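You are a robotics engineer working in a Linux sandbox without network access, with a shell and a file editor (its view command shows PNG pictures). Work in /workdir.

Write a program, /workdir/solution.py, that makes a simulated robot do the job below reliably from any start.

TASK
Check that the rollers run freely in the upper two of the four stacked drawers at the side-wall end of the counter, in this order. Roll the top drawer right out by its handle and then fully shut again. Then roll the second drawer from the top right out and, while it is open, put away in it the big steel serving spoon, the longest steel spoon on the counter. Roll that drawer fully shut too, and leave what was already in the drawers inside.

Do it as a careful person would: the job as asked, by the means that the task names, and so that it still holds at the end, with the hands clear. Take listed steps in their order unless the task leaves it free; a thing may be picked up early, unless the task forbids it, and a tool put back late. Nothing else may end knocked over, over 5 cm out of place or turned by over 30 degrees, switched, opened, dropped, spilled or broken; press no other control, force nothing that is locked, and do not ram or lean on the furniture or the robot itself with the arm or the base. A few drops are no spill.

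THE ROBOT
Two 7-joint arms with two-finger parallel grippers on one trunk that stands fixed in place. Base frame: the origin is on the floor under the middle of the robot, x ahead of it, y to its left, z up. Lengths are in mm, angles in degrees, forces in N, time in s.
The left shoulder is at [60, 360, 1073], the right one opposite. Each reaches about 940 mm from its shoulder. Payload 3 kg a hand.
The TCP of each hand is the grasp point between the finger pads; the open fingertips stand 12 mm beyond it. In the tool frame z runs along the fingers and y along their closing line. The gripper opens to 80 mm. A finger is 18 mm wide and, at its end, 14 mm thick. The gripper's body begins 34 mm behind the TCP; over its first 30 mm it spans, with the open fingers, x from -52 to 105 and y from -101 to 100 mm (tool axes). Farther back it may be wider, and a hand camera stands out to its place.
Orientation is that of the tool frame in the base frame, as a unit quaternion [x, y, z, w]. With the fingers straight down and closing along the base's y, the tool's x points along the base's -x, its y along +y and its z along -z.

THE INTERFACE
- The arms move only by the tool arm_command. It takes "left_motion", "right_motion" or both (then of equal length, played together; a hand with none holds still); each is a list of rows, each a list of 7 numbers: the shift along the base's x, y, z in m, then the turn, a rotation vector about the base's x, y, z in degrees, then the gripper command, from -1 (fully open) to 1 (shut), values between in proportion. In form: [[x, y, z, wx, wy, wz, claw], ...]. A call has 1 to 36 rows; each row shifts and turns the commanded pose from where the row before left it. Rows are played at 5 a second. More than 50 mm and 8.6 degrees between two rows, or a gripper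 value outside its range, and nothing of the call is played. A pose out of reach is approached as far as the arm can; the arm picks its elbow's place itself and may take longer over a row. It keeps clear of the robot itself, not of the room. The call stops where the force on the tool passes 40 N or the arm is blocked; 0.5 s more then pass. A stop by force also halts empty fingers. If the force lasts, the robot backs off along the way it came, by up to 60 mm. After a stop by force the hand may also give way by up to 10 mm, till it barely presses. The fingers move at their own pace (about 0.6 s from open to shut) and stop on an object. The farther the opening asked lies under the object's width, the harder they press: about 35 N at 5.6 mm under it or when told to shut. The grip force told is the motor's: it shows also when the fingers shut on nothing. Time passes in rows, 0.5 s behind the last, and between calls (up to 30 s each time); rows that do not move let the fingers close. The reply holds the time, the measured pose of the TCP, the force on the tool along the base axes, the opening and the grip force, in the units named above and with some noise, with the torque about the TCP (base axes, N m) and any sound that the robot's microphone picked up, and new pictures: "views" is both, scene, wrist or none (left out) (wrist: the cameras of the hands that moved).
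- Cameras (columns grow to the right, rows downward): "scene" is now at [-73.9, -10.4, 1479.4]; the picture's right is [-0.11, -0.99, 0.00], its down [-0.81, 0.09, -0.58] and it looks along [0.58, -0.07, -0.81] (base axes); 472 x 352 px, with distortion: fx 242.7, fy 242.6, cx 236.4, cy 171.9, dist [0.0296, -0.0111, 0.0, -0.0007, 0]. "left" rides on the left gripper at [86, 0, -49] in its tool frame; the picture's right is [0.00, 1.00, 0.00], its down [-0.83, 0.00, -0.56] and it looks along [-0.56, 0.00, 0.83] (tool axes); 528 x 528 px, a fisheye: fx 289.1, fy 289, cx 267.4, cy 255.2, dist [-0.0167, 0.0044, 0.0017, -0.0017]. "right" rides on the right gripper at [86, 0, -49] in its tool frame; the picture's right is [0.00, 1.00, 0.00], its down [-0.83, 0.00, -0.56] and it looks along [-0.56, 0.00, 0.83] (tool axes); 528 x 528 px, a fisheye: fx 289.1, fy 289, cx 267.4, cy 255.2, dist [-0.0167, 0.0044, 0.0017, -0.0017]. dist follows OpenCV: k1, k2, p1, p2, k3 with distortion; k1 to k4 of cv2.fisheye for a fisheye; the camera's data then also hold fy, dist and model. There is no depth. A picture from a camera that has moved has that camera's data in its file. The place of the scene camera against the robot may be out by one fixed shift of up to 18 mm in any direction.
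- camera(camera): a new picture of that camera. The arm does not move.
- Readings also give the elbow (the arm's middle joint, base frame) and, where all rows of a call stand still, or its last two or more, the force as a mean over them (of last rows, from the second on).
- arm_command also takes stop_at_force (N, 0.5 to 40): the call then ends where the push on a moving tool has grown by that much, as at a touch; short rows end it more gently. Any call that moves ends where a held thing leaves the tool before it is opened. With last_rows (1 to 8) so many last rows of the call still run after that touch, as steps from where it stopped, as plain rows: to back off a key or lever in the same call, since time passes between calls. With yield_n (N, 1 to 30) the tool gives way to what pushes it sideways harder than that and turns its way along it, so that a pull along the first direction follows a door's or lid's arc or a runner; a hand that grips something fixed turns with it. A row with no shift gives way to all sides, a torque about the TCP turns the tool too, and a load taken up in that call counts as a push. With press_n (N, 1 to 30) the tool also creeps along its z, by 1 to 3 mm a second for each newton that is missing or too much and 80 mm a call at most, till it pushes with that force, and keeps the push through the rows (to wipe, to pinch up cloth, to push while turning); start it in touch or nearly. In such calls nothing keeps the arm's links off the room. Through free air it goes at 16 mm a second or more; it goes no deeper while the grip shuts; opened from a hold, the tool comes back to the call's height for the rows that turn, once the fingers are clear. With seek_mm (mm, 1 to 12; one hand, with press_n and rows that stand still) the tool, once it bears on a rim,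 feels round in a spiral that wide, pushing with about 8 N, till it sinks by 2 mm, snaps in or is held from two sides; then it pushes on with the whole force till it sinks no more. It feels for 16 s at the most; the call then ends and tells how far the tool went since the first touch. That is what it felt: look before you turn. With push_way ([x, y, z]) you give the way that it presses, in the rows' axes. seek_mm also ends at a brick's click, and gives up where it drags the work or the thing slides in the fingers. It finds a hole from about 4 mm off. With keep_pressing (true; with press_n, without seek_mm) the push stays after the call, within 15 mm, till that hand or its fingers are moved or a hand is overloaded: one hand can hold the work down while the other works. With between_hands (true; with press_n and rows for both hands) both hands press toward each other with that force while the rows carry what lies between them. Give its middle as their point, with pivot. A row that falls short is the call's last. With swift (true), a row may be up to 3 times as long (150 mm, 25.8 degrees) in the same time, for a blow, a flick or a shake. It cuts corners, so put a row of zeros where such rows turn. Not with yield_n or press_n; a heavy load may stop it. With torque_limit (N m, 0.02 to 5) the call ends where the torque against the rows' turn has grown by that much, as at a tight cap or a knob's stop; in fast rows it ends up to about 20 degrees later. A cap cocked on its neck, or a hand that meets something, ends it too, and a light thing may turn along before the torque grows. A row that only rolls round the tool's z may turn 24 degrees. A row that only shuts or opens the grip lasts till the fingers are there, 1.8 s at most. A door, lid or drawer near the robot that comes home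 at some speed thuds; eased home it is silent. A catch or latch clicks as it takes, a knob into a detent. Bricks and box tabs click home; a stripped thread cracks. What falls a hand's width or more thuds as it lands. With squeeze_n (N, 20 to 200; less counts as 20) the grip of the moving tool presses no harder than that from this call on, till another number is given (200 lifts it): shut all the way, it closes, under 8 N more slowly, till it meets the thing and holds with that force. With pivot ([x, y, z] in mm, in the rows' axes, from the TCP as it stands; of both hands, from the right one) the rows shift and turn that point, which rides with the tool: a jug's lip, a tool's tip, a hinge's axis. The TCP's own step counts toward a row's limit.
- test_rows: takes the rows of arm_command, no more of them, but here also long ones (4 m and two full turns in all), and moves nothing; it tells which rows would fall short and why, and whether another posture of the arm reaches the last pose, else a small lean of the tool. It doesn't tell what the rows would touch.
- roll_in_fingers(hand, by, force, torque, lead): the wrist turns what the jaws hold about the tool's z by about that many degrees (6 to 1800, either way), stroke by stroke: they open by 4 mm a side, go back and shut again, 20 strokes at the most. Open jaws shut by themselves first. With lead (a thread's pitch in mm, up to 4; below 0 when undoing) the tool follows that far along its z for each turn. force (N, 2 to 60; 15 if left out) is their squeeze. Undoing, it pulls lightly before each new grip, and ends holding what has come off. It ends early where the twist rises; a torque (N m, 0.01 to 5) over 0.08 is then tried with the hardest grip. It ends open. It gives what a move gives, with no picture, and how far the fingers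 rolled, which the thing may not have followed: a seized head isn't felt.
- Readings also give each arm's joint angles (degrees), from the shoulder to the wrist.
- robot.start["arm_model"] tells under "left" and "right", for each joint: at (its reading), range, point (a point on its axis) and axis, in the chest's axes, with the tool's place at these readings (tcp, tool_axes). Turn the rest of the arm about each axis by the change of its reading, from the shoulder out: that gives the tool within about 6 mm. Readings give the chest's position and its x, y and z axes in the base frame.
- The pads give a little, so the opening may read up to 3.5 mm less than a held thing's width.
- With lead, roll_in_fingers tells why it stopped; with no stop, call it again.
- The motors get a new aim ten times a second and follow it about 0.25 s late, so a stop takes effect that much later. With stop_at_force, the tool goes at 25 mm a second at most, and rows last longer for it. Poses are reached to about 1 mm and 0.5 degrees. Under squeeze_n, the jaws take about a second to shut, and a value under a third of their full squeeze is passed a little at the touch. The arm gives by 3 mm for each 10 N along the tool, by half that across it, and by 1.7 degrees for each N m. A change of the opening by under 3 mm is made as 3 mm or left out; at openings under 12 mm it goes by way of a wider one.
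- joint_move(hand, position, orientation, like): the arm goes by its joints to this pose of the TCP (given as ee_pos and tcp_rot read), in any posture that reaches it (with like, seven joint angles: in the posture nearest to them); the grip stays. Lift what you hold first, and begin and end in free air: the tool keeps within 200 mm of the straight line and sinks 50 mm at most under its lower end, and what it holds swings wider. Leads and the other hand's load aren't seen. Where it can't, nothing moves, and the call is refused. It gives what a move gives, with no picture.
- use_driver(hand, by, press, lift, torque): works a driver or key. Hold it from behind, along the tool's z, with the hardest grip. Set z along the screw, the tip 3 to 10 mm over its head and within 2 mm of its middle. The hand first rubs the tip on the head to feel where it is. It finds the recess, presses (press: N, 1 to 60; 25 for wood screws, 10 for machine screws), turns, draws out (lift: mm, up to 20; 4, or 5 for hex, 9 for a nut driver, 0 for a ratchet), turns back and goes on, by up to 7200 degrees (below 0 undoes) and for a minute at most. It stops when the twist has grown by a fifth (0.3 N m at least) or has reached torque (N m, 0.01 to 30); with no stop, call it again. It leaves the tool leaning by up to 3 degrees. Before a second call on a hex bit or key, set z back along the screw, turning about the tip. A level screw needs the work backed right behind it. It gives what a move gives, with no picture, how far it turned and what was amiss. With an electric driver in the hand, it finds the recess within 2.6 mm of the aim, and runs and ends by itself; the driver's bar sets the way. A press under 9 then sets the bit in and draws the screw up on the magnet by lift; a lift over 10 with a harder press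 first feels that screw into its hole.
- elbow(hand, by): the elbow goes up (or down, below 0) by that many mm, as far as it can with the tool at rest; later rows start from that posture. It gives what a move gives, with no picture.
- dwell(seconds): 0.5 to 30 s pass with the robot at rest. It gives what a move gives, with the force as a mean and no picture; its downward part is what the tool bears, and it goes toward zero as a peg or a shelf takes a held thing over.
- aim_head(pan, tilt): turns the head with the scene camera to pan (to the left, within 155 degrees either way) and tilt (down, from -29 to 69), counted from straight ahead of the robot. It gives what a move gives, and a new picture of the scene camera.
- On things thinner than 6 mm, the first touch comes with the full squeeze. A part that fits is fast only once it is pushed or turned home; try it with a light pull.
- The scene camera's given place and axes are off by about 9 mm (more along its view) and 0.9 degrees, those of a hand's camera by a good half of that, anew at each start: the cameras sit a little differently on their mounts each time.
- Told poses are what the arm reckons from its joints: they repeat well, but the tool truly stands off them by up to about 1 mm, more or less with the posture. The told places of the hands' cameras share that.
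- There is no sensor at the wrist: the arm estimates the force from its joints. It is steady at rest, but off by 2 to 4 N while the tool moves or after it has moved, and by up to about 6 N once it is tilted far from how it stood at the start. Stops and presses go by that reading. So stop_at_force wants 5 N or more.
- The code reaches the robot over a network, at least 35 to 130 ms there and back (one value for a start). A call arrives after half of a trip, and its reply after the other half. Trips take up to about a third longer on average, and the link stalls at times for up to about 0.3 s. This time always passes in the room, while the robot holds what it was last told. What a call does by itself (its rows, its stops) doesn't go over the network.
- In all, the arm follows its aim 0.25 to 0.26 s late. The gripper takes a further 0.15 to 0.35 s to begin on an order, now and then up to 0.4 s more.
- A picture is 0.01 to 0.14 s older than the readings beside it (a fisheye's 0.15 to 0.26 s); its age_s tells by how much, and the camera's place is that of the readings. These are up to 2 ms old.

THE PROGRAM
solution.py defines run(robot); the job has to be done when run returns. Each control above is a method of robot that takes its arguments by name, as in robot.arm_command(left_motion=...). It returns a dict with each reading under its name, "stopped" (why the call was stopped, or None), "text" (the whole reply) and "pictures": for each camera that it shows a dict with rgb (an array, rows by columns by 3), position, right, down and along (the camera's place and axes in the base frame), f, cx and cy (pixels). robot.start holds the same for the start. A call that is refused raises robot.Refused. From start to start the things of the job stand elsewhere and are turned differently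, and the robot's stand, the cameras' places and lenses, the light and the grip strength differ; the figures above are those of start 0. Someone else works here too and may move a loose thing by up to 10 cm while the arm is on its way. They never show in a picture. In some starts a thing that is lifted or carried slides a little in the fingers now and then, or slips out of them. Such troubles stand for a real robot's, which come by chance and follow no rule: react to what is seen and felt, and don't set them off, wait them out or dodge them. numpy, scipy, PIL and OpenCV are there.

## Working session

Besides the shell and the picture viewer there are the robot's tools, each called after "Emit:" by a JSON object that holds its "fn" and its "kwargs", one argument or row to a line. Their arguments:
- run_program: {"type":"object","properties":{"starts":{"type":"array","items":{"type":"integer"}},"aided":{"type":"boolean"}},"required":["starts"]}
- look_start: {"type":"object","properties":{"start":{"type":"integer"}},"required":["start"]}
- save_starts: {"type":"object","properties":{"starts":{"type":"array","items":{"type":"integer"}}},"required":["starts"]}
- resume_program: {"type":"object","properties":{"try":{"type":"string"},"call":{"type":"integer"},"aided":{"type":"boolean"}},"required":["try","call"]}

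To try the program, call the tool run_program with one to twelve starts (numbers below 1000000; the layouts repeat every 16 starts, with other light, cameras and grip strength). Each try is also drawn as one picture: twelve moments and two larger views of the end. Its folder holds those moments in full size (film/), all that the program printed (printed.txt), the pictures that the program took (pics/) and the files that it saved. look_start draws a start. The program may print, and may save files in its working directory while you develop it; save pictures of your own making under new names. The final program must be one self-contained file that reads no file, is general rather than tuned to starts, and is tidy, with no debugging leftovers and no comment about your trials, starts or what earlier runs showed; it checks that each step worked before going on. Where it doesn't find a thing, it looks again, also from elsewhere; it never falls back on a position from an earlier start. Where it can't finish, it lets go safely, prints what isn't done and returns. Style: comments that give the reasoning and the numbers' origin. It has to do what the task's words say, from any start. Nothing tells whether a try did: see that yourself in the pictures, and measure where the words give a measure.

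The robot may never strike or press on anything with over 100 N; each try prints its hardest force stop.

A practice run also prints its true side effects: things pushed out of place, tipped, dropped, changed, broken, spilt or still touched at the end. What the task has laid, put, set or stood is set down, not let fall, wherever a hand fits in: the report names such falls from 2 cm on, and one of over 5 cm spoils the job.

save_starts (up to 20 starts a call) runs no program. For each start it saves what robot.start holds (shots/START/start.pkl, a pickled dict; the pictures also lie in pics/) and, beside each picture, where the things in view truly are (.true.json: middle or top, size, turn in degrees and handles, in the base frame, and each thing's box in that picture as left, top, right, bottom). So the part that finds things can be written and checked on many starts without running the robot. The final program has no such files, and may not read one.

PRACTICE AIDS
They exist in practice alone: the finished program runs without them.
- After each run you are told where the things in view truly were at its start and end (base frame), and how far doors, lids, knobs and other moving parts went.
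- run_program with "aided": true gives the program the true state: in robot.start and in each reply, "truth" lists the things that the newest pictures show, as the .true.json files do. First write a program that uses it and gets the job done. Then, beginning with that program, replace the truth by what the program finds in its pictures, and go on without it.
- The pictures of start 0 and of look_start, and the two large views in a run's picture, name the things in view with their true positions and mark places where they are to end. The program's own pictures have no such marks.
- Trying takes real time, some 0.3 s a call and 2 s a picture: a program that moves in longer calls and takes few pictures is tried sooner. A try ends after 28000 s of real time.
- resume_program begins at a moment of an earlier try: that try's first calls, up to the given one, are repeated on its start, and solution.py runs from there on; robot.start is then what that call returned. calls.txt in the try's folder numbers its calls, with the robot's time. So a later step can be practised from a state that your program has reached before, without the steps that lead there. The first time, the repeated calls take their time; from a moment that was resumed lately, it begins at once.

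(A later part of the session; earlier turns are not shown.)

Emit:
{"fn": "run_program", "kwargs": {
  "starts": [16,18,20,21,22,25,28,29,30,31,39,41],
  "aided": true
}}

```text
start 16: the program ran to its end; ended at 178 s after 110 calls; force stops 0; side effects: serving spoon tipped; serving spoon was dropped, not set down; serving spoon was let fall 33 cm into its place; picture: runs/013_start16/film.png
truly, at the start (base frame, mm): top drawer middle [841.0, -222.0, 779.0], slid to 0.0 (shut 0.0, open 475.0); second drawer middle [841.0, -222.0, 635.0], slid to 0.0 (shut 0.0, open 475.0); serving spoon middle [688.0, -242.0, 916.0], turned 62.0 degrees
truly, at the end (base frame, mm): top drawer middle [841.0, -222.0, 779.0], slid to -0.0 (shut 0.0, open 475.0); second drawer middle [528.0, 91.0, 635.0], slid to 442.7 (shut 0.0, open 475.0); serving spoon middle [578.0, 102.0, 625.0], turned -27.0 degrees; second drawer inside top [575.0, 44.0, 617.0], turned -135.0 degrees; potato masher middle [505.0, 51.0, 647.0], turned -46.0 degrees; slotted spoon middle [614.0, 128.0, 628.0], turned -41.0 degrees; turner middle [688.0, 200.0, 626.0], turned -45.0 degrees; rolling pin middle [448.0, -83.0, 644.0], turned -45.0 degrees
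truly, parts that move: top drawer slides from 0 (shut) to 475 (open) mm: 0 at the start, 0 to 0 on the way, -0 at the end; second drawer slides from 0 (shut) to 475 (open) mm: 0 at the start, 0 to 447.6 on the way, 442.7 at the end; third drawer slides from 0 (shut) to 475 (open) mm: 0 at the start, 0 to 0 on the way, 0 at the end
Drawer 2 meets the robot's own deck at 459 of 475 mm.
the right arm has no clear way to x

start 18: the program crashed; ended at 58 s after 26 calls; force stops 0; side effects: none; picture: runs/013_start18/film.png
truly, at the start (base frame, mm): top drawer middle [841.0, -292.0, 779.0], slid to 0.0 (shut 0.0, open 475.0); second drawer middle [841.0, -292.0, 635.0], slid to 0.0 (shut 0.0, open 475.0); serving spoon middle [782.0, -293.0, 916.0], turned -122.0 degrees
truly, at the end (base frame, mm): top drawer middle [841.0, -292.0, 779.0], slid to 0.0 (shut 0.0, open 475.0); second drawer middle [529.0, 20.0, 635.0], slid to 442.0 (shut 0.0, open 475.0); serving spoon middle [782.0, -293.0, 916.0], turned -122.0 degrees; second drawer inside top [576.0, -27.0, 617.0], turned -135.0 degrees; slotted spoon middle [611.0, 51.0, 628.0], turned -44.0 degrees; potato masher middle [512.0, -20.0, 647.0], turned -45.0 degrees; carrot dish middle [914.0, -452.0, 937.0], turned -135.0 degrees; small wooden spoon middle [941.0, -331.0, 909.0], turned -22.0 degrees; turner middle [689.0, 129.0, 626.0], turned -45.0 degrees
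truly, parts that move: top drawer slides from 0 (shut) to 475 (open) mm: 0 at the start, 0 to 0 on the way, 0 at the end; second drawer slides from 0 (shut) to 475 (open) mm: 0 at the start, 0 to 442.3 on the way, 442 at the end; third drawer slides from 0 (shut) to 475 (open) mm: 0 at the start, 0 to 0 on the way, 0 at the end
Traceback (most recent call last):
  File "solution.py", line 1037, in run
    job = Job(robot); job.find_stack(); job.park(); drawers = Drawers(job); drawers.pull_out(1)
                                                                            ~~~~~~~~~~~~~~~~^^^
  File "solution.py", line 813, in pull_out
    if self.roll(TRAVEL + 20, force) and job.slid[drawer] > limit - 25:
       ~~~~~~~~~^^^^^^^^^^^^^^^^^^^^
  File "solution.py", line 800, in roll
    self.take(drawer, moved=True)
    ~~~~~~~~~^^^^^^^^^^^^^^^^^^^^
  File "solution.py", line 765, in take
    self.locate(drawer)
    ~~~~~~~~~~~^^^^^^^^
  File "solution.py", line 753, in locate
    view = job.look_down(self.hand, np.add(place, (0, max(job.slid[drawer], 70), 0)), roll, "look at the handle")
  File "solution.py", line 662, in look_down
    hand.travel(options, what)
    ~~~~~~~~~~~^^^^^^^^^^^^^^^
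  File "solution.py", line 277, in travel
    raise Trouble(f"the {self.name} arm has no clear way to {what}")
<run_path>.Trouble: the left arm has no clear way to look at the handle

start 20: the program ran to its end; ended at 185 s after 117 calls; force stops 0; side effects: drawers drawer3 is still touched; serving spoon was dropped, not set down; serving spoon was let fall 29 cm into its place; picture: runs/013_start20/film.png
truly, at the start (base frame, mm): top drawer middle [912.0, -222.0, 779.0], slid to 0.0 (shut 0.0, open 475.0); second drawer middle [912.0, -222.0, 635.0], slid to 0.0 (shut 0.0, open 475.0); serving spoon middle [734.0, -257.0, 916.0], turned 11.0 degrees
truly, at the end (base frame, mm): top drawer middle [912.0, -222.0, 779.0], slid to 0.0 (shut 0.0, open 475.0); second drawer middle [577.0, 114.0, 635.0], slid to 474.0 (shut 0.0, open 475.0); serving spoon middle [602.0, 100.0, 655.0], turned 123.0 degrees; second drawer inside top [624.0, 67.0, 617.0], turned -135.0 degrees; potato masher middle [560.0, 74.0, 647.0], turned -45.0 degrees; slotted spoon middle [659.0, 144.0, 628.0], turned -44.0 degrees; turner middle [736.0, 223.0, 626.0], turned -45.0 degrees; rolling pin middle [496.0, -61.0, 644.0], turned -45.0 degrees
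truly, parts that move: top drawer slides from 0 (shut) to 475 (open) mm: 0 at the start, 0 to 0 on the way, 0 at the end; second drawer slides from 0 (shut) to 475 (open) mm: 0 at the start, 0 to 474.9 on the way, 474 at the end; third drawer slides from 0 (shut) to 475 (open) mm: 0 at the start, 0 to 0 on the way, 0 at the end
the right arm has no clear way to x

start 21: the program ran to its end; ended at 185 s after 117 calls; force stops 0; side effects: drawers drawer3 is still touched; serving spoon was dropped, not set down; serving spoon was let fall 27 cm into its place; picture: runs/013_start21/film.png
truly, at the start (base frame, mm): top drawer middle [912.0, -292.0, 779.0], slid to 0.0 (shut 0.0, open 475.0); second drawer middle [912.0, -292.0, 635.0], slid to 0.0 (shut 0.0, open 475.0); serving spoon middle [737.0, -317.0, 916.0], turned 118.0 degrees
truly, at the end (base frame, mm): top drawer middle [912.0, -292.0, 779.0], slid to 0.0 (shut 0.0, open 475.0); second drawer middle [577.0, 43.0, 635.0], slid to 473.9 (shut 0.0, open 475.0); serving spoon middle [590.0, -13.0, 671.0], turned -33.0 degrees; second drawer inside top [624.0, -4.0, 617.0], turned -135.0 degrees; potato masher middle [560.0, 3.0, 647.0], turned -45.0 degrees; slotted spoon middle [659.0, 73.0, 628.0], turned -44.0 degrees; turner middle [737.0, 152.0, 626.0], turned -45.0 degrees; rolling pin middle [496.0, -132.0, 644.0], turned -45.0 degrees
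truly, parts that move: top drawer slides from 0 (shut) to 475 (open) mm: 0 at the start, 0 to 0 on the way, 0 at the end; second drawer slides from 0 (shut) to 475 (open) mm: 0 at the start, 0 to 474.8 on the way, 473.9 at the end; third drawer slides from 0 (shut) to 475 (open) mm: 0 at the start, 0 to 0 on the way, 0 at the end; store cupboard drawer slides from 0 (shut) to 475 (open) mm: -0 at the start, -0 to -0 on the way, -0 at the end; kitchen scale tare button slides from 0 (shut) to 2 (open) mm: -0 at the start, -0 to -0 on the way, -0 at the end
the right arm has no clear way to x

start 22: the program ran to its end; ended at 188 s after 117 calls; force stops 0; side effects: drawers drawer3 is still touched; serving spoon was dropped, not set down; serving spoon was let fall 32 cm into its place; picture: runs/013_start22/film.png
truly, at the start (base frame, mm): top drawer middle [947.0, -186.0, 779.0], slid to 0.0 (shut 0.0, open 475.0); second drawer middle [947.0, -186.0, 635.0], slid to 0.0 (shut 0.0, open 475.0); serving spoon middle [764.0, -248.0, 916.0], turned 40.0 degrees
truly, at the end (base frame, mm): top drawer middle [947.0, -186.0, 779.0], slid to 0.0 (shut 0.0, open 475.0); second drawer middle [611.0, 150.0, 635.0], slid to 475.0 (shut 0.0, open 475.0); serving spoon middle [541.0, 85.0, 627.0], turned 131.0 degrees; second drawer inside top [658.0, 103.0, 617.0], turned -135.0 degrees; potato masher middle [594.0, 110.0, 647.0], turned -45.0 degrees; slotted spoon middle [694.0, 180.0, 628.0], turned -44.0 degrees; turner middle [771.0, 259.0, 626.0], turned -45.0 degrees; rolling pin middle [531.0, -25.0, 644.0], turned -45.0 degrees
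truly, parts that move: top drawer slides from 0 (shut) to 475 (open) mm: 0 at the start, 0 to 0 on the way, 0 at the end; second drawer slides from 0 (shut) to 475 (open) mm: 0 at the start, 0 to 475 on the way, 475 at the end; third drawer slides from 0 (shut) to 475 (open) mm: 0 at the start, 0 to 0 on the way, 0 at the end; store cupboard drawer slides from 0 (shut) to 475 (open) mm: -0 at the start, -0 to -0 on the way, -0 at the end
the right arm has no clear way to x

start 25: the program ran to its end; ended at 194 s after 117 calls; force stops 0; side effects: drawers drawer3 is still touched; serving spoon was dropped, not set down; serving spoon was let fall 25 cm into its place; picture: runs/013_start25/film.png
truly, at the start (base frame, mm): top drawer middle [770.0, -292.0, 779.0], slid to 0.0 (shut 0.0, open 475.0); second drawer middle [770.0, -292.0, 635.0], slid to 0.0 (shut 0.0, open 475.0); serving spoon middle [599.0, -278.0, 916.0], turned -14.0 degrees; carrot dish middle [844.0, -452.0, 937.0], turned -135.0 degrees; small wooden spoon middle [871.0, -331.0, 909.0], turned -22.0 degrees
truly, at the end (base frame, mm): top drawer middle [770.0, -292.0, 779.0], slid to 0.0 (shut 0.0, open 475.0); second drawer middle [525.0, -47.0, 635.0], slid to 347.1 (shut 0.0, open 475.0); serving spoon middle [436.0, -17.0, 676.0], turned -73.0 degrees; second drawer inside top [572.0, -94.0, 617.0], turned -135.0 degrees; potato masher middle [508.0, -86.0, 647.0], turned -45.0 degrees; slotted spoon middle [607.0, -16.0, 628.0], turned -44.0 degrees; turner middle [685.0, 62.0, 626.0], turned -45.0 degrees; rolling pin middle [445.0, -221.0, 644.0], turned -45.0 degrees
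truly, parts that move: top drawer slides from 0 (shut) to 475 (open) mm: 0 at the start, 0 to 0 on the way, 0 at the end; second drawer slides from 0 (shut) to 475 (open) mm: 0 at the start, 0 to 348.1 on the way, 347.1 at the end; third drawer slides from 0 (shut) to 475 (open) mm: 0 at the start, 0 to 0 on the way, 0 at the end; store cupboard drawer slides from 0 (shut) to 475 (open) mm: -0 at the start, -0 to -0 on the way, -0 at the end; kitchen scale tare button slides from 0 (shut) to 2 (open) mm: -0 at the start, -0 to -0 on the way, -0 at the end
Drawer 2 meets the robot's own deck at 351 of 475 mm.
the right arm has no clear way to x

start 28: the program ran to its end; ended at 206 s after 117 calls; force stops 0; side effects: drawers drawer3 is still touched; serving spoon was dropped, not set down; serving spoon was let fall 29 cm into its place; picture: runs/013_start28/film.png
truly, at the start (base frame, mm): top drawer middle [841.0, -292.0, 779.0], slid to 0.0 (shut 0.0, open 475.0); second drawer middle [841.0, -292.0, 635.0], slid to 0.0 (shut 0.0, open 475.0); serving spoon middle [660.0, -253.0, 916.0], turned 43.0 degrees; carrot dish middle [914.0, -452.0, 937.0], turned -135.0 degrees
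truly, at the end (base frame, mm): top drawer middle [841.0, -292.0, 779.0], slid to 0.0 (shut 0.0, open 475.0); second drawer middle [526.0, 23.0, 635.0], slid to 446.2 (shut 0.0, open 475.0); serving spoon middle [576.0, -37.0, 664.0], turned -78.0 degrees; second drawer inside top [573.0, -24.0, 617.0], turned -135.0 degrees; potato masher middle [509.0, -17.0, 647.0], turned -45.0 degrees; slotted spoon middle [606.0, 51.0, 628.0], turned -44.0 degrees; turner middle [685.0, 132.0, 626.0], turned -45.0 degrees; rolling pin middle [445.0, -151.0, 644.0], turned -45.0 degrees
truly, parts that move: top drawer slides from 0 (shut) to 475 (open) mm: 0 at the start, 0 to 0 on the way, 0 at the end; second drawer slides from 0 (shut) to 475 (open) mm: 0 at the start, 0 to 447.5 on the way, 446.2 at the end; third drawer slides from 0 (shut) to 475 (open) mm: 0 at the start, 0 to 0 on the way, 0 at the end
Drawer 2 meets the robot's own deck at 452 of 475 mm.
the right arm has no clear way to x

start 29: the program ran to its end; ended at 189 s after 117 calls; force stops 0; side effects: drawers drawer3 is still touched; serving spoon was dropped, not set down; serving spoon was let fall 31 cm into its place; picture: runs/013_start29/film.png
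truly, at the start (base frame, mm): top drawer middle [841.0, -292.0, 779.0], slid to 0.0 (shut 0.0, open 475.0); second drawer middle [841.0, -292.0, 635.0], slid to 0.0 (shut 0.0, open 475.0); serving spoon middle [713.0, -336.0, 916.0], turned -155.0 degrees
truly, at the end (base frame, mm): top drawer middle [841.0, -292.0, 779.0], slid to 0.0 (shut 0.0, open 475.0); second drawer middle [524.0, 24.0, 635.0], slid to 448.1 (shut 0.0, open 475.0); serving spoon middle [502.0, 17.0, 637.0], turned -53.0 degrees; second drawer inside top [571.0, -22.0, 617.0], turned -135.0 degrees; potato masher middle [508.0, -15.0, 647.0], turned -45.0 degrees; slotted spoon middle [607.0, 55.0, 628.0], turned -44.0 degrees; turner middle [684.0, 133.0, 626.0], turned -45.0 degrees; rolling pin middle [444.0, -150.0, 644.0], turned -45.0 degrees
truly, parts that move: top drawer slides from 0 (shut) to 475 (open) mm: 0 at the start, 0 to 0 on the way, 0 at the end; second drawer slides from 0 (shut) to 475 (open) mm: 0 at the start, 0 to 448.3 on the way, 448.1 at the end; third drawer slides from 0 (shut) to 475 (open) mm: 0 at the start, 0 to 0 on the way, 0 at the end
Drawer 2 meets the robot's own deck at 448 of 475 mm.
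the right arm has no clear way to x

start 30: the program ran to its end; ended at 193 s after 118 calls; force stops 0; side effects: rolling pin was pushed out of place; drawers drawer3 is still touched; serving spoon was dropped, not set down; serving spoon was let fall 29 cm into its place; picture: runs/013_start30/film.png
truly, at the start (base frame, mm): top drawer middle [983.0, -222.0, 779.0], slid to 0.0 (shut 0.0, open 475.0); second drawer middle [983.0, -222.0, 635.0], slid to 0.0 (shut 0.0, open 475.0); serving spoon middle [759.0, -254.0, 916.0], turned -88.0 degrees
truly, at the end (base frame, mm): top drawer middle [983.0, -222.0, 779.0], slid to 0.0 (shut 0.0, open 475.0); second drawer middle [647.0, 114.0, 635.0], slid to 474.8 (shut 0.0, open 475.0); serving spoon middle [618.0, 14.0, 658.0], turned 155.0 degrees; second drawer inside top [694.0, 67.0, 617.0], turned -135.0 degrees; potato masher middle [630.0, 74.0, 647.0], turned -45.0 degrees; slotted spoon middle [729.0, 145.0, 628.0], turned -44.0 degrees; turner middle [807.0, 223.0, 626.0], turned -45.0 degrees; rolling pin middle [543.0, -85.0, 645.0], turned -45.0 degrees
truly, parts that move: top drawer slides from 0 (shut) to 475 (open) mm: 0 at the start, 0 to 0 on the way, 0 at the end; second drawer slides from 0 (shut) to 475 (open) mm: 0 at the start, 0 to 475 on the way, 474.8 at the end; third drawer slides from 0 (shut) to 475 (open) mm: 0 at the start, 0 to 0 on the way, 0 at the end; kitchen scale tare button slides from 0 (shut) to 2 (open) mm: -0 at the start, -0 to -0 on the way, -0 at the end
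the right arm has no clear way to x

start 31: the program ran to its end; ended at 199 s after 117 calls; force stops 0; side effects: drawers drawer3 is still touched; serving spoon was dropped, not set down; serving spoon was let fall 29 cm into its place; picture: runs/013_start31/film.png
truly, at the start (base frame, mm): top drawer middle [841.0, -222.0, 779.0], slid to 0.0 (shut 0.0, open 475.0); second drawer middle [841.0, -222.0, 635.0], slid to 0.0 (shut 0.0, open 475.0); serving spoon middle [655.0, -305.0, 916.0], turned 29.0 degrees; carrot dish middle [914.0, -381.0, 937.0], turned -135.0 degrees; small wooden spoon middle [941.0, -260.0, 909.0], turned -22.0 degrees
truly, at the end (base frame, mm): top drawer middle [841.0, -222.0, 779.0], slid to 0.0 (shut 0.0, open 475.0); second drawer middle [524.0, 95.0, 635.0], slid to 448.0 (shut 0.0, open 475.0); serving spoon middle [538.0, 74.0, 655.0], turned 129.0 degrees; second drawer inside top [571.0, 48.0, 617.0], turned -135.0 degrees; potato masher middle [508.0, 55.0, 647.0], turned -45.0 degrees; slotted spoon middle [607.0, 126.0, 628.0], turned -44.0 degrees; turner middle [684.0, 204.0, 626.0], turned -45.0 degrees; rolling pin middle [444.0, -79.0, 644.0], turned -45.0 degrees
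truly, parts that move: top drawer slides from 0 (shut) to 475 (open) mm: 0 at the start, 0 to 0 on the way, 0 at the end; second drawer slides from 0 (shut) to 475 (open) mm: 0 at the start, 0 to 448.2 on the way, 448 at the end; third drawer slides from 0 (shut) to 475 (open) mm: 0 at the start, 0 to 0 on the way, 0 at the end
Drawer 2 meets the robot's own deck at 449 of 475 mm.
the right arm has no clear way to x

start 39: the program ran to its end; ended at 194 s after 119 calls; force stops 0; side effects: serving spoon was dropped, not set down; serving spoon was let fall 29 cm into its place; picture: runs/013_start39/film.png
truly, at the start (base frame, mm): top drawer middle [588.0, -802.0, 779.0], slid to 0.0 (shut 0.0, open 475.0); second drawer middle [588.0, -802.0, 635.0], slid to 0.0 (shut 0.0, open 475.0); serving spoon middle [411.0, -648.0, 916.0], turned -26.0 degrees
truly, at the end (base frame, mm): top drawer middle [588.0, -802.0, 779.0], slid to 0.0 (shut 0.0, open 475.0); second drawer middle [588.0, -339.0, 635.0], slid to 462.7 (shut 0.0, open 475.0); serving spoon middle [579.0, -351.0, 653.0], turned 75.0 degrees; second drawer inside top [588.0, -405.0, 617.0], turned -180.0 degrees; potato masher middle [548.0, -355.0, 647.0], turned -90.0 degrees; slotted spoon middle [668.0, -375.0, 628.0], turned -89.0 degrees; turner middle [778.0, -375.0, 626.0], turned -90.0 degrees; rolling pin middle [408.0, -405.0, 644.0], turned -90.0 degrees
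truly, parts that move: top drawer slides from 0 (shut) to 475 (open) mm: 0 at the start, 0 to 0 on the way, 0 at the end; second drawer slides from 0 (shut) to 475 (open) mm: 0 at the start, 0 to 475 on the way, 462.7 at the end; third drawer slides from 0 (shut) to 475 (open) mm: 0 at the start, 0 to 0 on the way, 0 at the end; kitchen scale tare button slides from 0 (shut) to 2 (open) mm: -0 at the start, -0 to -0 on the way, -0 at the end; store cupboard drawer slides from 0 (shut) to 475 (open) mm: -0 at the start, -0 to -0 on the way, -0 at the end
the right arm has no clear way to x

start 41: the program crashed; ended at 203 s after 82 calls; force stops 0; side effects: drawers drawer3 is still touched; picture: runs/013_start41/film.png
truly, at the start (base frame, mm): top drawer middle [770.0, -292.0, 779.0], slid to 0.0 (shut 0.0, open 475.0); second drawer middle [770.0, -292.0, 635.0], slid to 0.0 (shut 0.0, open 475.0); serving spoon middle [599.0, -278.0, 916.0], turned -14.0 degrees; small wooden spoon middle [871.0, -331.0, 909.0], turned -22.0 degrees; carrot dish middle [844.0, -452.0, 937.0], turned -135.0 degrees
truly, at the end (base frame, mm): top drawer middle [770.0, -292.0, 779.0], slid to 0.0 (shut 0.0, open 475.0); second drawer middle [526.0, -48.0, 635.0], slid to 346.2 (shut 0.0, open 475.0); serving spoon middle [599.0, -278.0, 916.0], turned -14.0 degrees; second drawer inside top [573.0, -95.0, 617.0], turned -135.0 degrees; slotted spoon middle [607.0, -16.0, 628.0], turned -44.0 degrees; potato masher middle [508.0, -87.0, 647.0], turned -45.0 degrees; turner middle [685.0, 62.0, 626.0], turned -45.0 degrees; carrot dish middle [844.0, -452.0, 937.0], turned -135.0 degrees; small wooden spoon middle [871.0, -331.0, 909.0], turned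 -22.0 degrees; rolling pin middle [445.0, -222.0, 644.0], turned -45.0 degrees
truly, parts that move: top drawer slides from 0 (shut) to 475 (open) mm: 0 at the start, 0 to 0 on the way, 0 at the end; second drawer slides from 0 (shut) to 475 (open) mm: 0 at the start, 0 to 346.9 on the way, 346.2 at the end; third drawer slides from 0 (shut) to 475 (open) mm: 0 at the start, 0 to 0 on the way, 0 at the end
Traceback (most recent call last):
  File "solution.py", line 1037, in run
    job = Job(robot); job.find_stack(); job.park(); drawers = Drawers(job); drawers.pull_out(1)
                                                                            ~~~~~~~~~~~~~~~~^^^
  File "solution.py", line 817, in pull_out
    raise Trouble(f"the drawer sticks at {job.slid[drawer]:.0f} mm")
<run_path>.Trouble: the drawer sticks at 350 mm
```

```bash
cd /workdir; for k in 16 18 41 25 28; do echo == $k; grep -A14 ' grip ' runs/013_start$k/log.txt | grep 'grip\|roll\|stop\|locate' | cut -c1-190 | head -24; done; echo; grep -h ' grip ' runs/011*/log.txt | awk '{print $NF}' | tr '\n' ' '; echo;  grep -h ' grip ' runs/013*/log.txt | awk '{print $NF}' | tr '\n' ' '
```

```text
== 16
42.9 grip 11.4 [ 44.8   1.9 653. ] 18.8
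44.3 roll 20 16.9 11.3 [-5. -7.  2.] None
48.3 roll 411.7414764966913 414.6 11.3 [-3. -3.  5.] None
51.3   stop left [ 44.3 460.4 655.2] 10.6 stopped in row 12 (left hand): the force on the tool changed by as much as was asked; the commanded pose now l None
51.3 roll 495.0 458.6 10.6 [-3.  7.  4.] None
== 18
43.1 grip 11.3 [ 44.7   4.  654.2] 19.5
44.5 roll 20 16.6 11.3 [-2. -9. -1.] None
48.5 roll 412.7091501204628 414.3 11.3 [ 3. -6.  3.] None
51.1   stop left [ 44.9 457.8 654.8] 3.6 stopped in row 11 (left hand): the force on the tool changed by as much as was asked; the commanded pose now l None
51.1 roll 495.0 453.8 3.6 [-1.  3.  2.] None
== 41
39.3 grip 11.3 [ 45.5   2.8 654.3] 15.5
40.7 roll 20 15.4 11.3 [ -3. -11.   2.] None
41.7   stop left [ 45.8  35.4 653.5] 0.0 stopped in row 2 (left hand): the held thing left the tool; the commanded pose is now the measured one None
41.7 roll 313.47616164863825 32.6 0.0 [-2.  2.  1.] None
54.2 locate 32.602310766666164 14.0
74.4 grip 11.3 [ 45.5  15.6 654.3] 16.3
90.1   stop left [ 42.2 364.3 655.1] 0.0 stopped in row 36 (left hand): the force on the tool changed by as much as was asked; the commanded pose now l None
90.1 roll 495.0 362.7 0.0 [0. 5. 5.] None
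102.8 locate 362.6581241418486 350.6581241418486
125.8 grip 11.3 [ 46.  352.6 655.5] 20.1
127.4   stop left [ 45.4 362.7 657.8] 0.0 stopped in row 5 (left hand): the force on the tool changed by as much as was asked; the commanded pose now li None
127.4 roll 495.0 360.8 0.0 [0. 6. 2.] None
140.9 locate 360.7643831063656 348.7643831063656
163.8 grip 11.3 [ 45.7 351.3 654.3] 16.4
165.4   stop left [ 45.6 364.5 655. ] 0.0 stopped in row 6 (left hand): the force on the tool changed by as much as was asked; the commanded pose now li None
165.4 roll 495.0 362.0 0.0 [0. 7. 0.] None
177.8 locate 361.9873347430158 349.9873347430158
203.2 grip 11.3 [ 44.6 351.4 655.2] 15.6
== 25
40.9 grip 11.4 [ 44.8   2.8 653.3] 15.8
42.3 roll 20 16.7 11.4 [-1. -9.  1.] None
45.5 roll 311.30225993629557 312.4 11.4 [-2. -8.  5.] None
48.1   stop left [ 44.4 353.4 653.8] 11.4 stopped in row 10 (left hand): the force on the tool changed by as much as was asked; the commanded pose now l None
48.1 roll 495.0 350.7 11.4 [-0. -0.  5.] None
== 28
41.5 grip 11.5 [ 44.9   2.8 653.7] 21.1
43.1 roll 20 17.6 11.5 [ 3. -4. -1.] None
47.1 roll 412.2346022452282 413.2 11.5 [ 0. -2.  2.] None
49.9   stop left [ 43.5 454.9 654.4] 11.5 stopped in row 11 (left hand): the force on the tool changed by as much as was asked; the commanded pose now l None
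49.9 roll 495.0 452.1 11.5 [-1.  6.  2.] None

37.8 37.7 38.1 38.1 20.7 21.0 27.0 27.3 32.8 33.1 41.0 40.8 29.2 29.5 30.5 30.7 31.9 32.1 31.5 31.2 28.4 27.8 
18.8 19.5 20.0 18.9 38.9 15.8 21.1 45.5 16.6 37.3 31.6 15.5 16.3 20.1 16.4 15.6 
```

```bash
cd /workdir && ls && ls src w runs && cat build.sh && wc -l src/*.py && cat src/00* src/10_model.py src/20_motion.py
```

```text
build.sh
pics
runs
shots
solution.py
src
start0
w
runs:
002_start0
003_start1
004_start9
005_start0
005_start1
005_start2
005_start5
005_start7
005_start8
006_start5
007_start5
008_start5
009_start0
010_start0
011_start1
011_start10
011_start11
011_start12
011_start2
011_start3
011_start4
011_start5
011_start6
011_start7
011_start8
011_start9
012_start17
012_start19
012_start23
012_start24
012_start26
012_start27
013_start16
013_start18
013_start20
013_start21
013_start22
013_start25
013_start28
013_start29
013_start30
013_start31
013_start39
013_start41

src:
10_model.py
20_motion.py
30_view.py
40_stack.py
50_spoon.py
55_lanes.py
60_job.py
70_putaway.py

w:
a.py
dev_a.py
dry.py
ds.py
exp_collect.py
exp_shape.py
fake.py
feas.py
kin.py
lib.py
log.txt
m_left.png
m_right.png
m_scene.png
mo.py
mont.py
o.png
o2.png
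plan.py
plan2.py
plan3.py
plan4.py
plan5.py
r1.py
r2.py
r3.py
t_coarse.py
t_fine.py
t_lane.py
t_spoon.py
v1.py
#!/bin/bash
# build.sh [final]
cd /workdir
if [ "$1" = final ]; then cat src/*.py | grep -v '#DEV$' > solution.py; else cat src/*.py > solution.py; fi
python3 -m py_compile solution.py && rm -rf __pycache__
  145 src/10_model.py
  175 src/20_motion.py
   66 src/30_view.py
  123 src/40_stack.py
   84 src/50_spoon.py
   38 src/55_lanes.py
  200 src/60_job.py
  202 src/70_putaway.py
 1033 total
import itertools
from collections import namedtuple

import cv2
import numpy as np
from scipy import ndimage, optimize
from scipy.spatial.transform import Rotation

UP = np.array([0.0, 0.0, 1.0])

# The furniture, in mm, measured in hand-camera pictures and by touch. It is given in the
# stack's own axes: a along the counter toward the side wall, n out of the drawers, z up,
# with the origin on the floor under the middle of the handle bars.
HANDLE_Z = (797.0, 653.0, 509.0, 406.0)
TRAVEL = 475.0
FRONT_N = -24.0
FRONT_HALF = (285.0, 70.0)
COUNTER_N, COUNTER_Z = -10.0, 905.0
WALL_A = 290.0
# Inside the second drawer: its floor, half its width, and how far behind the handle the
# front and back walls stand.
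FLOOR_Z, INSIDE_HALF, INSIDE_FRONT, INSIDE_BACK = 617.0, 255.0, 75.0, 550.0

# The robot's own deck (a plate that carries both arms), measured in head-camera pictures.
DECK = (-220.0, -490.0, 712.0), (170.0, 490.0, 740.0)


# One leg of a path: the pose at its end, how far the two drawers are out by then (None: as
# they stand now) and how far the elbow is swung up on the way.
Leg = namedtuple("Leg", "position orientation slid rise", defaults=(None, 0.0))


class Trouble(Exception):
    """A step could not be done; the message says which."""


def unit(v):
    return v / np.linalg.norm(v, axis=-1, keepdims=True)


def turn(axis, degrees):
    return Rotation.from_rotvec(np.asarray(axis) * degrees, degrees=True).as_matrix()


def tool_axes(z, x):
    """The tool orientation with the fingers along z and the camera on the side of x."""
    z = unit(z)
    x = unit(x - z * (x @ z))
    return np.stack([x, np.cross(z, x), z], 1)


def box_distance(points, low, high):
    out = np.maximum(np.array(low) - points, points - np.array(high))
    return np.linalg.norm(np.maximum(out, 0), axis=-1) + np.minimum(out.max(-1), 0)


class Stack:
    """Where the stack of drawers stands in the base frame."""

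    def __init__(self, x, y, heading):
        self.place = np.array([x, y, heading])
        self.origin = np.array([x, y, 0.0])
        self.n = np.array([np.cos(heading), np.sin(heading), 0.0])
        self.a = np.cross(self.n, UP)
        self.axes = np.stack([self.a, self.n, UP])

    def point(self, local):
        return self.origin + np.asarray(local, float) @ self.axes

    def local(self, points):
        return (np.asarray(points, float) - self.origin) @ self.axes.T


class ArmModel:
    """Kinematics of one arm and balls that cover its links, for many postures at once."""

    def __init__(self, model, chest):
        self.zero, self.limits = np.radians(model["at"]), np.radians(model["range"])
        self.points, self.axes = np.array(model["point"]) + chest, unit(np.array(model["axis"]))
        self.tcp = np.array(model["tcp"]) + chest
        self.tool = Rotation.from_matrix(np.array(model["tool_axes"]).T).as_matrix()
        self.cross = np.cross(np.eye(3)[None], self.axes[:, None])
        p, axis, down = self.points, self.axes, self.tool[:, 2]
        upper = unit(p[2] - p[1])
        fore = axis[4] * np.sign(axis[4] @ (p[4] - p[3]))
        bulge = axis[5] * np.sign(axis[5] @ np.cross(down, p[4] - p[6]))
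        wrist_top = p[6] - down * ((p[6] - p[4]) @ down)
        # (joint that carries it, centre, radius); sizes from pictures of the arms and hands.
        balls = [(1, p[1] + d * upper, 62) for d in (100, 170, 240)]
        balls += [(3, p[3] + d * axis[3], 58) for d in (-60, 0, 60)]
        balls += [(4, p[4] - d * fore + side * bulge, r) for d, side, r in (
            (290, 0, 60), (220, 0, 60), (150, 70, 45), (80, 85, 40), (0, 80, 52), (0, 20, 55))]
        balls += [(5, wrist_top + d * down, 48) for d in (-35, 15)] + [(6, wrist_top + 70 * down, 50)]
        hand = [(0, y, -52, 21) for y in (-83, -42, 0, 42, 83)]
        hand += [(0, y, -85, 28) for y in (-72, -30, 30, 72)] + [(0, y, -122, 32) for y in (-55, 55)]
        hand += [(88, 0, -53, 21), (55, 0, -78, 12), (-40, 0, -50, 17), (-40, 0, -72, 17)]
        balls += [(6, self.tcp + self.tool @ ball[:3], ball[3]) for ball in hand]
        self.link, self.centres, self.radii = (np.array(column) for column in zip(*balls))

    def _frames(self, q):
        rot, shift = np.tile(np.eye(3), (len(q), 1, 1)), np.zeros((len(q), 3))
        rots, shifts = [], []
        for i, k in enumerate(self.cross):
            angle = (q[:, i] - self.zero[i])[:, None, None]
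            step = np.eye(3) + np.sin(angle) * k + (1 - np.cos(angle)) * (k @ k)
            shift = shift + np.einsum("nij,nj->ni", rot, self.points[i] - step @ self.points[i])
            rot = rot @ step
            rots.append(rot)
            shifts.append(shift)
        return np.stack(rots, 1), np.stack(shifts, 1)

    def balls(self, q):
        rots, shifts = self._frames(q)
        return np.einsum("nkij,kj->nki", rots[:, self.link], self.centres) + shifts[:, self.link]

    def follow(self, q, position, orientation, rise):
        """The postures that a small step to these poses leads to, and the miss in mm.

        The robot's controller takes the least joint motion, and so does this. With a rise,
        the elbow is also swung up by that many mm in the way that leaves the tool at rest.
        """
        lever = 300.0  # mm that weigh as much as a radian
        for iteration in range(4):
            rots, shifts = self._frames(q)
            tcp = rots[:, 6] @ self.tcp + shifts[:, 6]
            rest = orientation @ (rots[:, 6] @ self.tool).transpose(0, 2, 1)
            twist = (rest - rest.transpose(0, 2, 1))[:, (2, 0, 1), (1, 2, 0)] / 2
            error = np.concatenate([(position - tcp) / lever, twist], 1)
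            axes = np.einsum("nkij,kj->nki", rots, self.axes)
            pivots = np.einsum("nkij,kj->nki", rots, self.points) + shifts
            jac = np.concatenate([np.cross(axes, tcp[:, None] - pivots) / lever, axes], 2)
            gram = jac.transpose(0, 2, 1) @ jac + 2e-4 * np.eye(6)
            step = (jac @ np.linalg.solve(gram, error[..., None]))[..., 0]
            if iteration == 0 and rise.any():
                idle = np.linalg.svd(jac)[0][..., 6]
                lift = (np.cross(axes, pivots[:, 3:4] - pivots)[..., 2] * idle)[:, :3].sum(1)
                # Near the top of its circle the elbow gains little for much swing, and stops there.
                step += idle * np.clip(rise * lift / (lift ** 2 + 20.0 ** 2), -0.15, 0.15)[:, None]
            q = q + np.clip(step, -0.3, 0.3)
        return q, lever * np.linalg.norm(error, axis=1)

    def slack(self, q):
        """Degrees left to the nearest joint limit, or to the stretched elbow at 27 degrees."""
        to_limits = np.minimum(q - self.limits[:, 0], self.limits[:, 1] - q).min(1)
        return np.degrees(np.minimum(to_limits, q[:, 3] - np.radians(27)))


class Hand:
    """One arm: its readings, rehearsal of moves against the room, and the moves themselves."""

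    def __init__(self, job, name):
        self.job, self.name = job, name
        start = job.robot.start
        self.model = ArmModel(start["arm_model"][name], np.array(start["chest position"]))
        self.claw = -1.0
        self.dbg = [np.zeros(9999)] * 2  #DEV

    def reading(self, what):
        return np.array(self.job.state[f"{self.name}_{what}"], float)

    @property
    def position(self):
        return self.reading("ee_pos")

    @property
    def orientation(self):
        return Rotation.from_quat(self.reading("tcp_rot")).as_matrix()

    @property
    def width(self):
        return float(self.reading("gripper_width"))

    @property
    def joints(self):
        return np.radians(self.reading("joint angles"))

    def clearance(self, q, slid):
        """The least gap in mm between the arm and the room or the rest of the robot."""
        model, balls = self.model, self.model.balls(q)
        local = self.job.stack.local(balls)
        far, (half_width, half_height) = 3000, FRONT_HALF
        gaps = [WALL_A - local[..., 0], box_distance(balls, *DECK),
                box_distance(local, (-far, -far, COUNTER_Z - 37), (far, COUNTER_N, COUNTER_Z)),
                box_distance(local, (-far, -far, 0), (far, FRONT_N, COUNTER_Z))]
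        # Dishes some 65 mm high crowd the back of the counter. Their exact places are not
        # known, so this gap only ranks the ways and never rules one out.
        dishes = box_distance(local, (-far, -far, 0), (far, -295, COUNTER_Z + 65)) - model.radii
        gaps.append(10 * np.logaddexp(0, dishes / 10) + model.radii)
        for z, out in zip(HANDLE_Z, slid):
            front = FRONT_N + out
            if out > 1:
                # Side walls, the floor with flat utensils on it, the front wall and its panel.
                gaps += [box_distance(local, (low, -far, z - half_height), (high, front, z + top)) for low, high, top in (
                    (-half_width, -INSIDE_HALF, 50), (INSIDE_HALF, half_width, 50), (-half_width, half_width, -20))]
                gaps.append(box_distance(local, (-half_width, out - INSIDE_FRONT, z - half_height), (half_width, front, z + 50)))
                gaps.append(box_distance(local, (-half_width, front - 25, z - half_height), (half_width, front, z + half_height)))
            gaps.append(box_distance(local, (-72, front, z - 6), (72, out + 6, z + 6)))
        for hand in self.job.hands.values():
            shoulder = hand.model.points[0]
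            post = box_distance(balls, shoulder - 333 * UP, shoulder) - 80
            gaps.append(np.where(model.link >= 4, post, far) if hand is self else post)
            if hand is not self:
                others = hand.model.balls(hand.joints[None])[0]
                apart = np.sqrt(np.maximum((balls ** 2).sum(-1)[..., None] + (others ** 2).sum(-1)
                                           - 2 * balls @ others.T, 0))
                gaps.append((apart - hand.model.radii).min(-1) - 20)
        return (np.min(gaps, 0) - model.radii).min(1)

    def rehearse(self, paths):
        """Rates paths of equally many legs from where the arm stands; -inf where one fails.

        A path is as good as its tightest place: gaps count up to 30 mm and joint slack up to
        18 degrees. Length, and time spent near things, break the ties.
        """
        count = len(paths)
        q, alive = np.tile(self.joints, (count, 1)), np.arange(count)
        gap, slack, cost = np.full(count, np.inf), np.full(count, np.inf), np.zeros(count)
        position, orientation = np.tile(self.position, (count, 1)), np.tile(self.orientation, (count, 1, 1))
        slid = np.array(self.job.slid)
        for legs in zip(*paths):
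            goal, goal_orientation, goal_slid, rise = (np.array(column) for column in zip(*legs))
            goal_slid = slid if goal_slid[0] is None else goal_slid[0]
            swing = Rotation.from_matrix(goal_orientation @ orientation.transpose(0, 2, 1)).as_rotvec()
            length = np.max([np.linalg.norm(goal - position, axis=1) / 35,
                             np.linalg.norm(swing, axis=1) / 0.15, np.abs(rise) / 15], 0)
            steps = int(length[alive].max()) + 1
            for t in np.arange(1, steps + 1) / steps:
                aim = Rotation.from_rotvec(t * swing[alive]).as_matrix() @ orientation[alive]
                q[alive], miss = self.model.follow(
                    q[alive], (position + t * (goal - position))[alive], aim, rise[alive] / steps)
                here = np.where(miss < 3, self.clearance(q[alive], slid + t * (goal_slid - slid)), -1)
                gap[alive] = np.minimum(gap[alive], here)
                slack[alive] = np.minimum(slack[alive], self.model.slack(q[alive]))
                cost[alive] += length[alive] / steps * (0.05 + np.clip(60 - here, 0, 60) / 300)
                alive = alive[(gap[alive] > 0) & (slack[alive] > 0)]
                if not len(alive):
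                    return np.full(count, -np.inf)
            position, orientation, slid = goal, goal_orientation, goal_slid
        merit = np.full(count, -np.inf)
        merit[alive] = (np.minimum(gap, 30) + 1.5 * np.minimum(slack, 18) - cost)[alive]
        self.dbg = (gap, slack, q)  #DEV
        return merit

    def vias(self, goal, count):
        """Poses by which to go to a goal: the halfway pose, then ever wider detours."""
        swing = Rotation.from_matrix(goal.orientation @ self.orientation.T).as_rotvec()
        angle, dice = np.linalg.norm(swing), self.job.dice
        for k in range(count):
            spread = min(k / 4, 1.0)
            # A wrist near its limit may have to roll the long way round.
            way = swing * (1 - 2 * np.pi / angle) if angle > 1.7 and k % 2 else swing
            detour = self.job.stack.point(dice.uniform((-130, -40, -40), (80, 180, 160))) - self.job.stack.origin
            share = 0.5 + spread * dice.uniform(-0.5, 0.5)
            part = Rotation.from_rotvec(spread * dice.normal(0, 0.25, 3)) * Rotation.from_rotvec(way / 2)
            yield Leg(self.position + share * (goal.position - self.position) + spread * detour,
                      part.as_matrix() @ self.orientation)

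    def plan(self, options, tries):
        """Tries options (penalty, legs), each by several ways to its first leg.

        Returns each option's merit, and its legs with the best way there in front.
        """
        paths = [[via, *legs] for _, legs in options for via in self.vias(legs[0], tries)]
        merits = self.rehearse(paths).reshape(len(options), tries) - [[penalty] for penalty, _ in options]
        best = int(np.argmax(merits))  #DEV
        if np.isfinite(merits.max()): self.job.log('plan', self.name, best // tries, 'merit %.0f gap %.0f slack %.0f' % (merits.max(), self.dbg[0][best], self.dbg[1][best]), np.isfinite(merits).sum(), merits.size)  #DEV
        return merits.max(1), [paths[i * tries + k] for i, k in enumerate(merits.argmax(1))]

    def travel(self, options, what, legs=1):
        """Goes by the best way through the first legs of the best option; returns its index."""
        for tries in (max(4, 120 // len(options)), max(16, 600 // len(options))):
            merits, paths = self.plan(options, tries)
            if merits.max() > 25:
                break
        best = int(np.argmax(merits))
        if not np.isfinite(merits[best]):
            raise Trouble(f"the {self.name} arm has no clear way to {what}")
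        for leg in paths[best][:legs + 1]:
            if leg.rise:
                self.job.state = self.job.robot.elbow(hand=self.name, by=float(leg.rise))
            if stopped := self.move(leg.position, leg.orientation, speed=180):
                raise Trouble(f"the {self.name} arm was stopped on its way to {what}: {stopped}")
        self.job.log('at', what, self.job.stack.local(self.position).round(), np.degrees(self.joints).round(), 'miss %.1f' % np.linalg.norm(self.position - paths[best][legs].position))  #DEV
        return best

    def command(self, rows, **options):
        self.job.state = self.job.robot.arm_command(**{f"{self.name}_motion": rows}, **options)
        if self.job.state["stopped"]: self.job.log('  stop', self.name, self.job.stack.local(self.position).round(1), self.width, self.job.state["stopped"][:110], self.job.state.get('heard'))  #DEV
        return self.job.state["stopped"]

    def move(self, position, orientation=None, speed=150, **options):
        """Goes straight to a pose at this many mm/s; returns why it was stopped, if it was."""
        shift = position - self.position
        swing = np.zeros(3) if orientation is None else Rotation.from_matrix(
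            orientation @ self.orientation.T).as_rotvec(degrees=True)
        # Five rows a second; at the top speed of 180 a row turns 8.2 of the allowed 8.6 degrees.
        count = int(max(np.linalg.norm(shift) / (speed / 5), np.linalg.norm(swing) / (speed / 22))) + 1
        row = [*(shift / count / 1000).tolist(), *(swing / count).tolist(), self.claw]
        for done in range(0, count, 36):
            if stopped := self.command([row] * min(36, count - done), **options):
                return stopped
        return None

    def feel(self, position, orientation=None, force=8, **options):
        """Creeps to a pose, but stops at a touch."""
        return self.move(position, orientation, speed=25, stop_at_force=force, **options)

    def set_opening(self, width, **options):
        """The fingers begin up to 0.75 s late and need 0.6 s, so 1.6 s of still rows are played."""
        self.claw = 1 - width / 40
        if self.command([[0] * 6 + [self.claw]] * 8, **options):
            self.command([[0] * 6 + [self.claw]] * 8, **options)  # a stop also halts the fingers

    def view(self):
        self.job.state = self.job.robot.dwell(seconds=0.5)  # pictures are up to 0.26 s old
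        reply = self.job.robot.camera(camera=self.name)  #DEV
        self.job.note(reply)  #DEV
        return View(self.name, reply["pictures"][self.name], self.job.state, self.job.mounts)  #DEV
        picture = self.job.robot.camera(camera=self.name)["pictures"][self.name]
        return View(self.name, picture, self.job.state, self.job.mounts)cat: 'src/00*': No such file or directory
```

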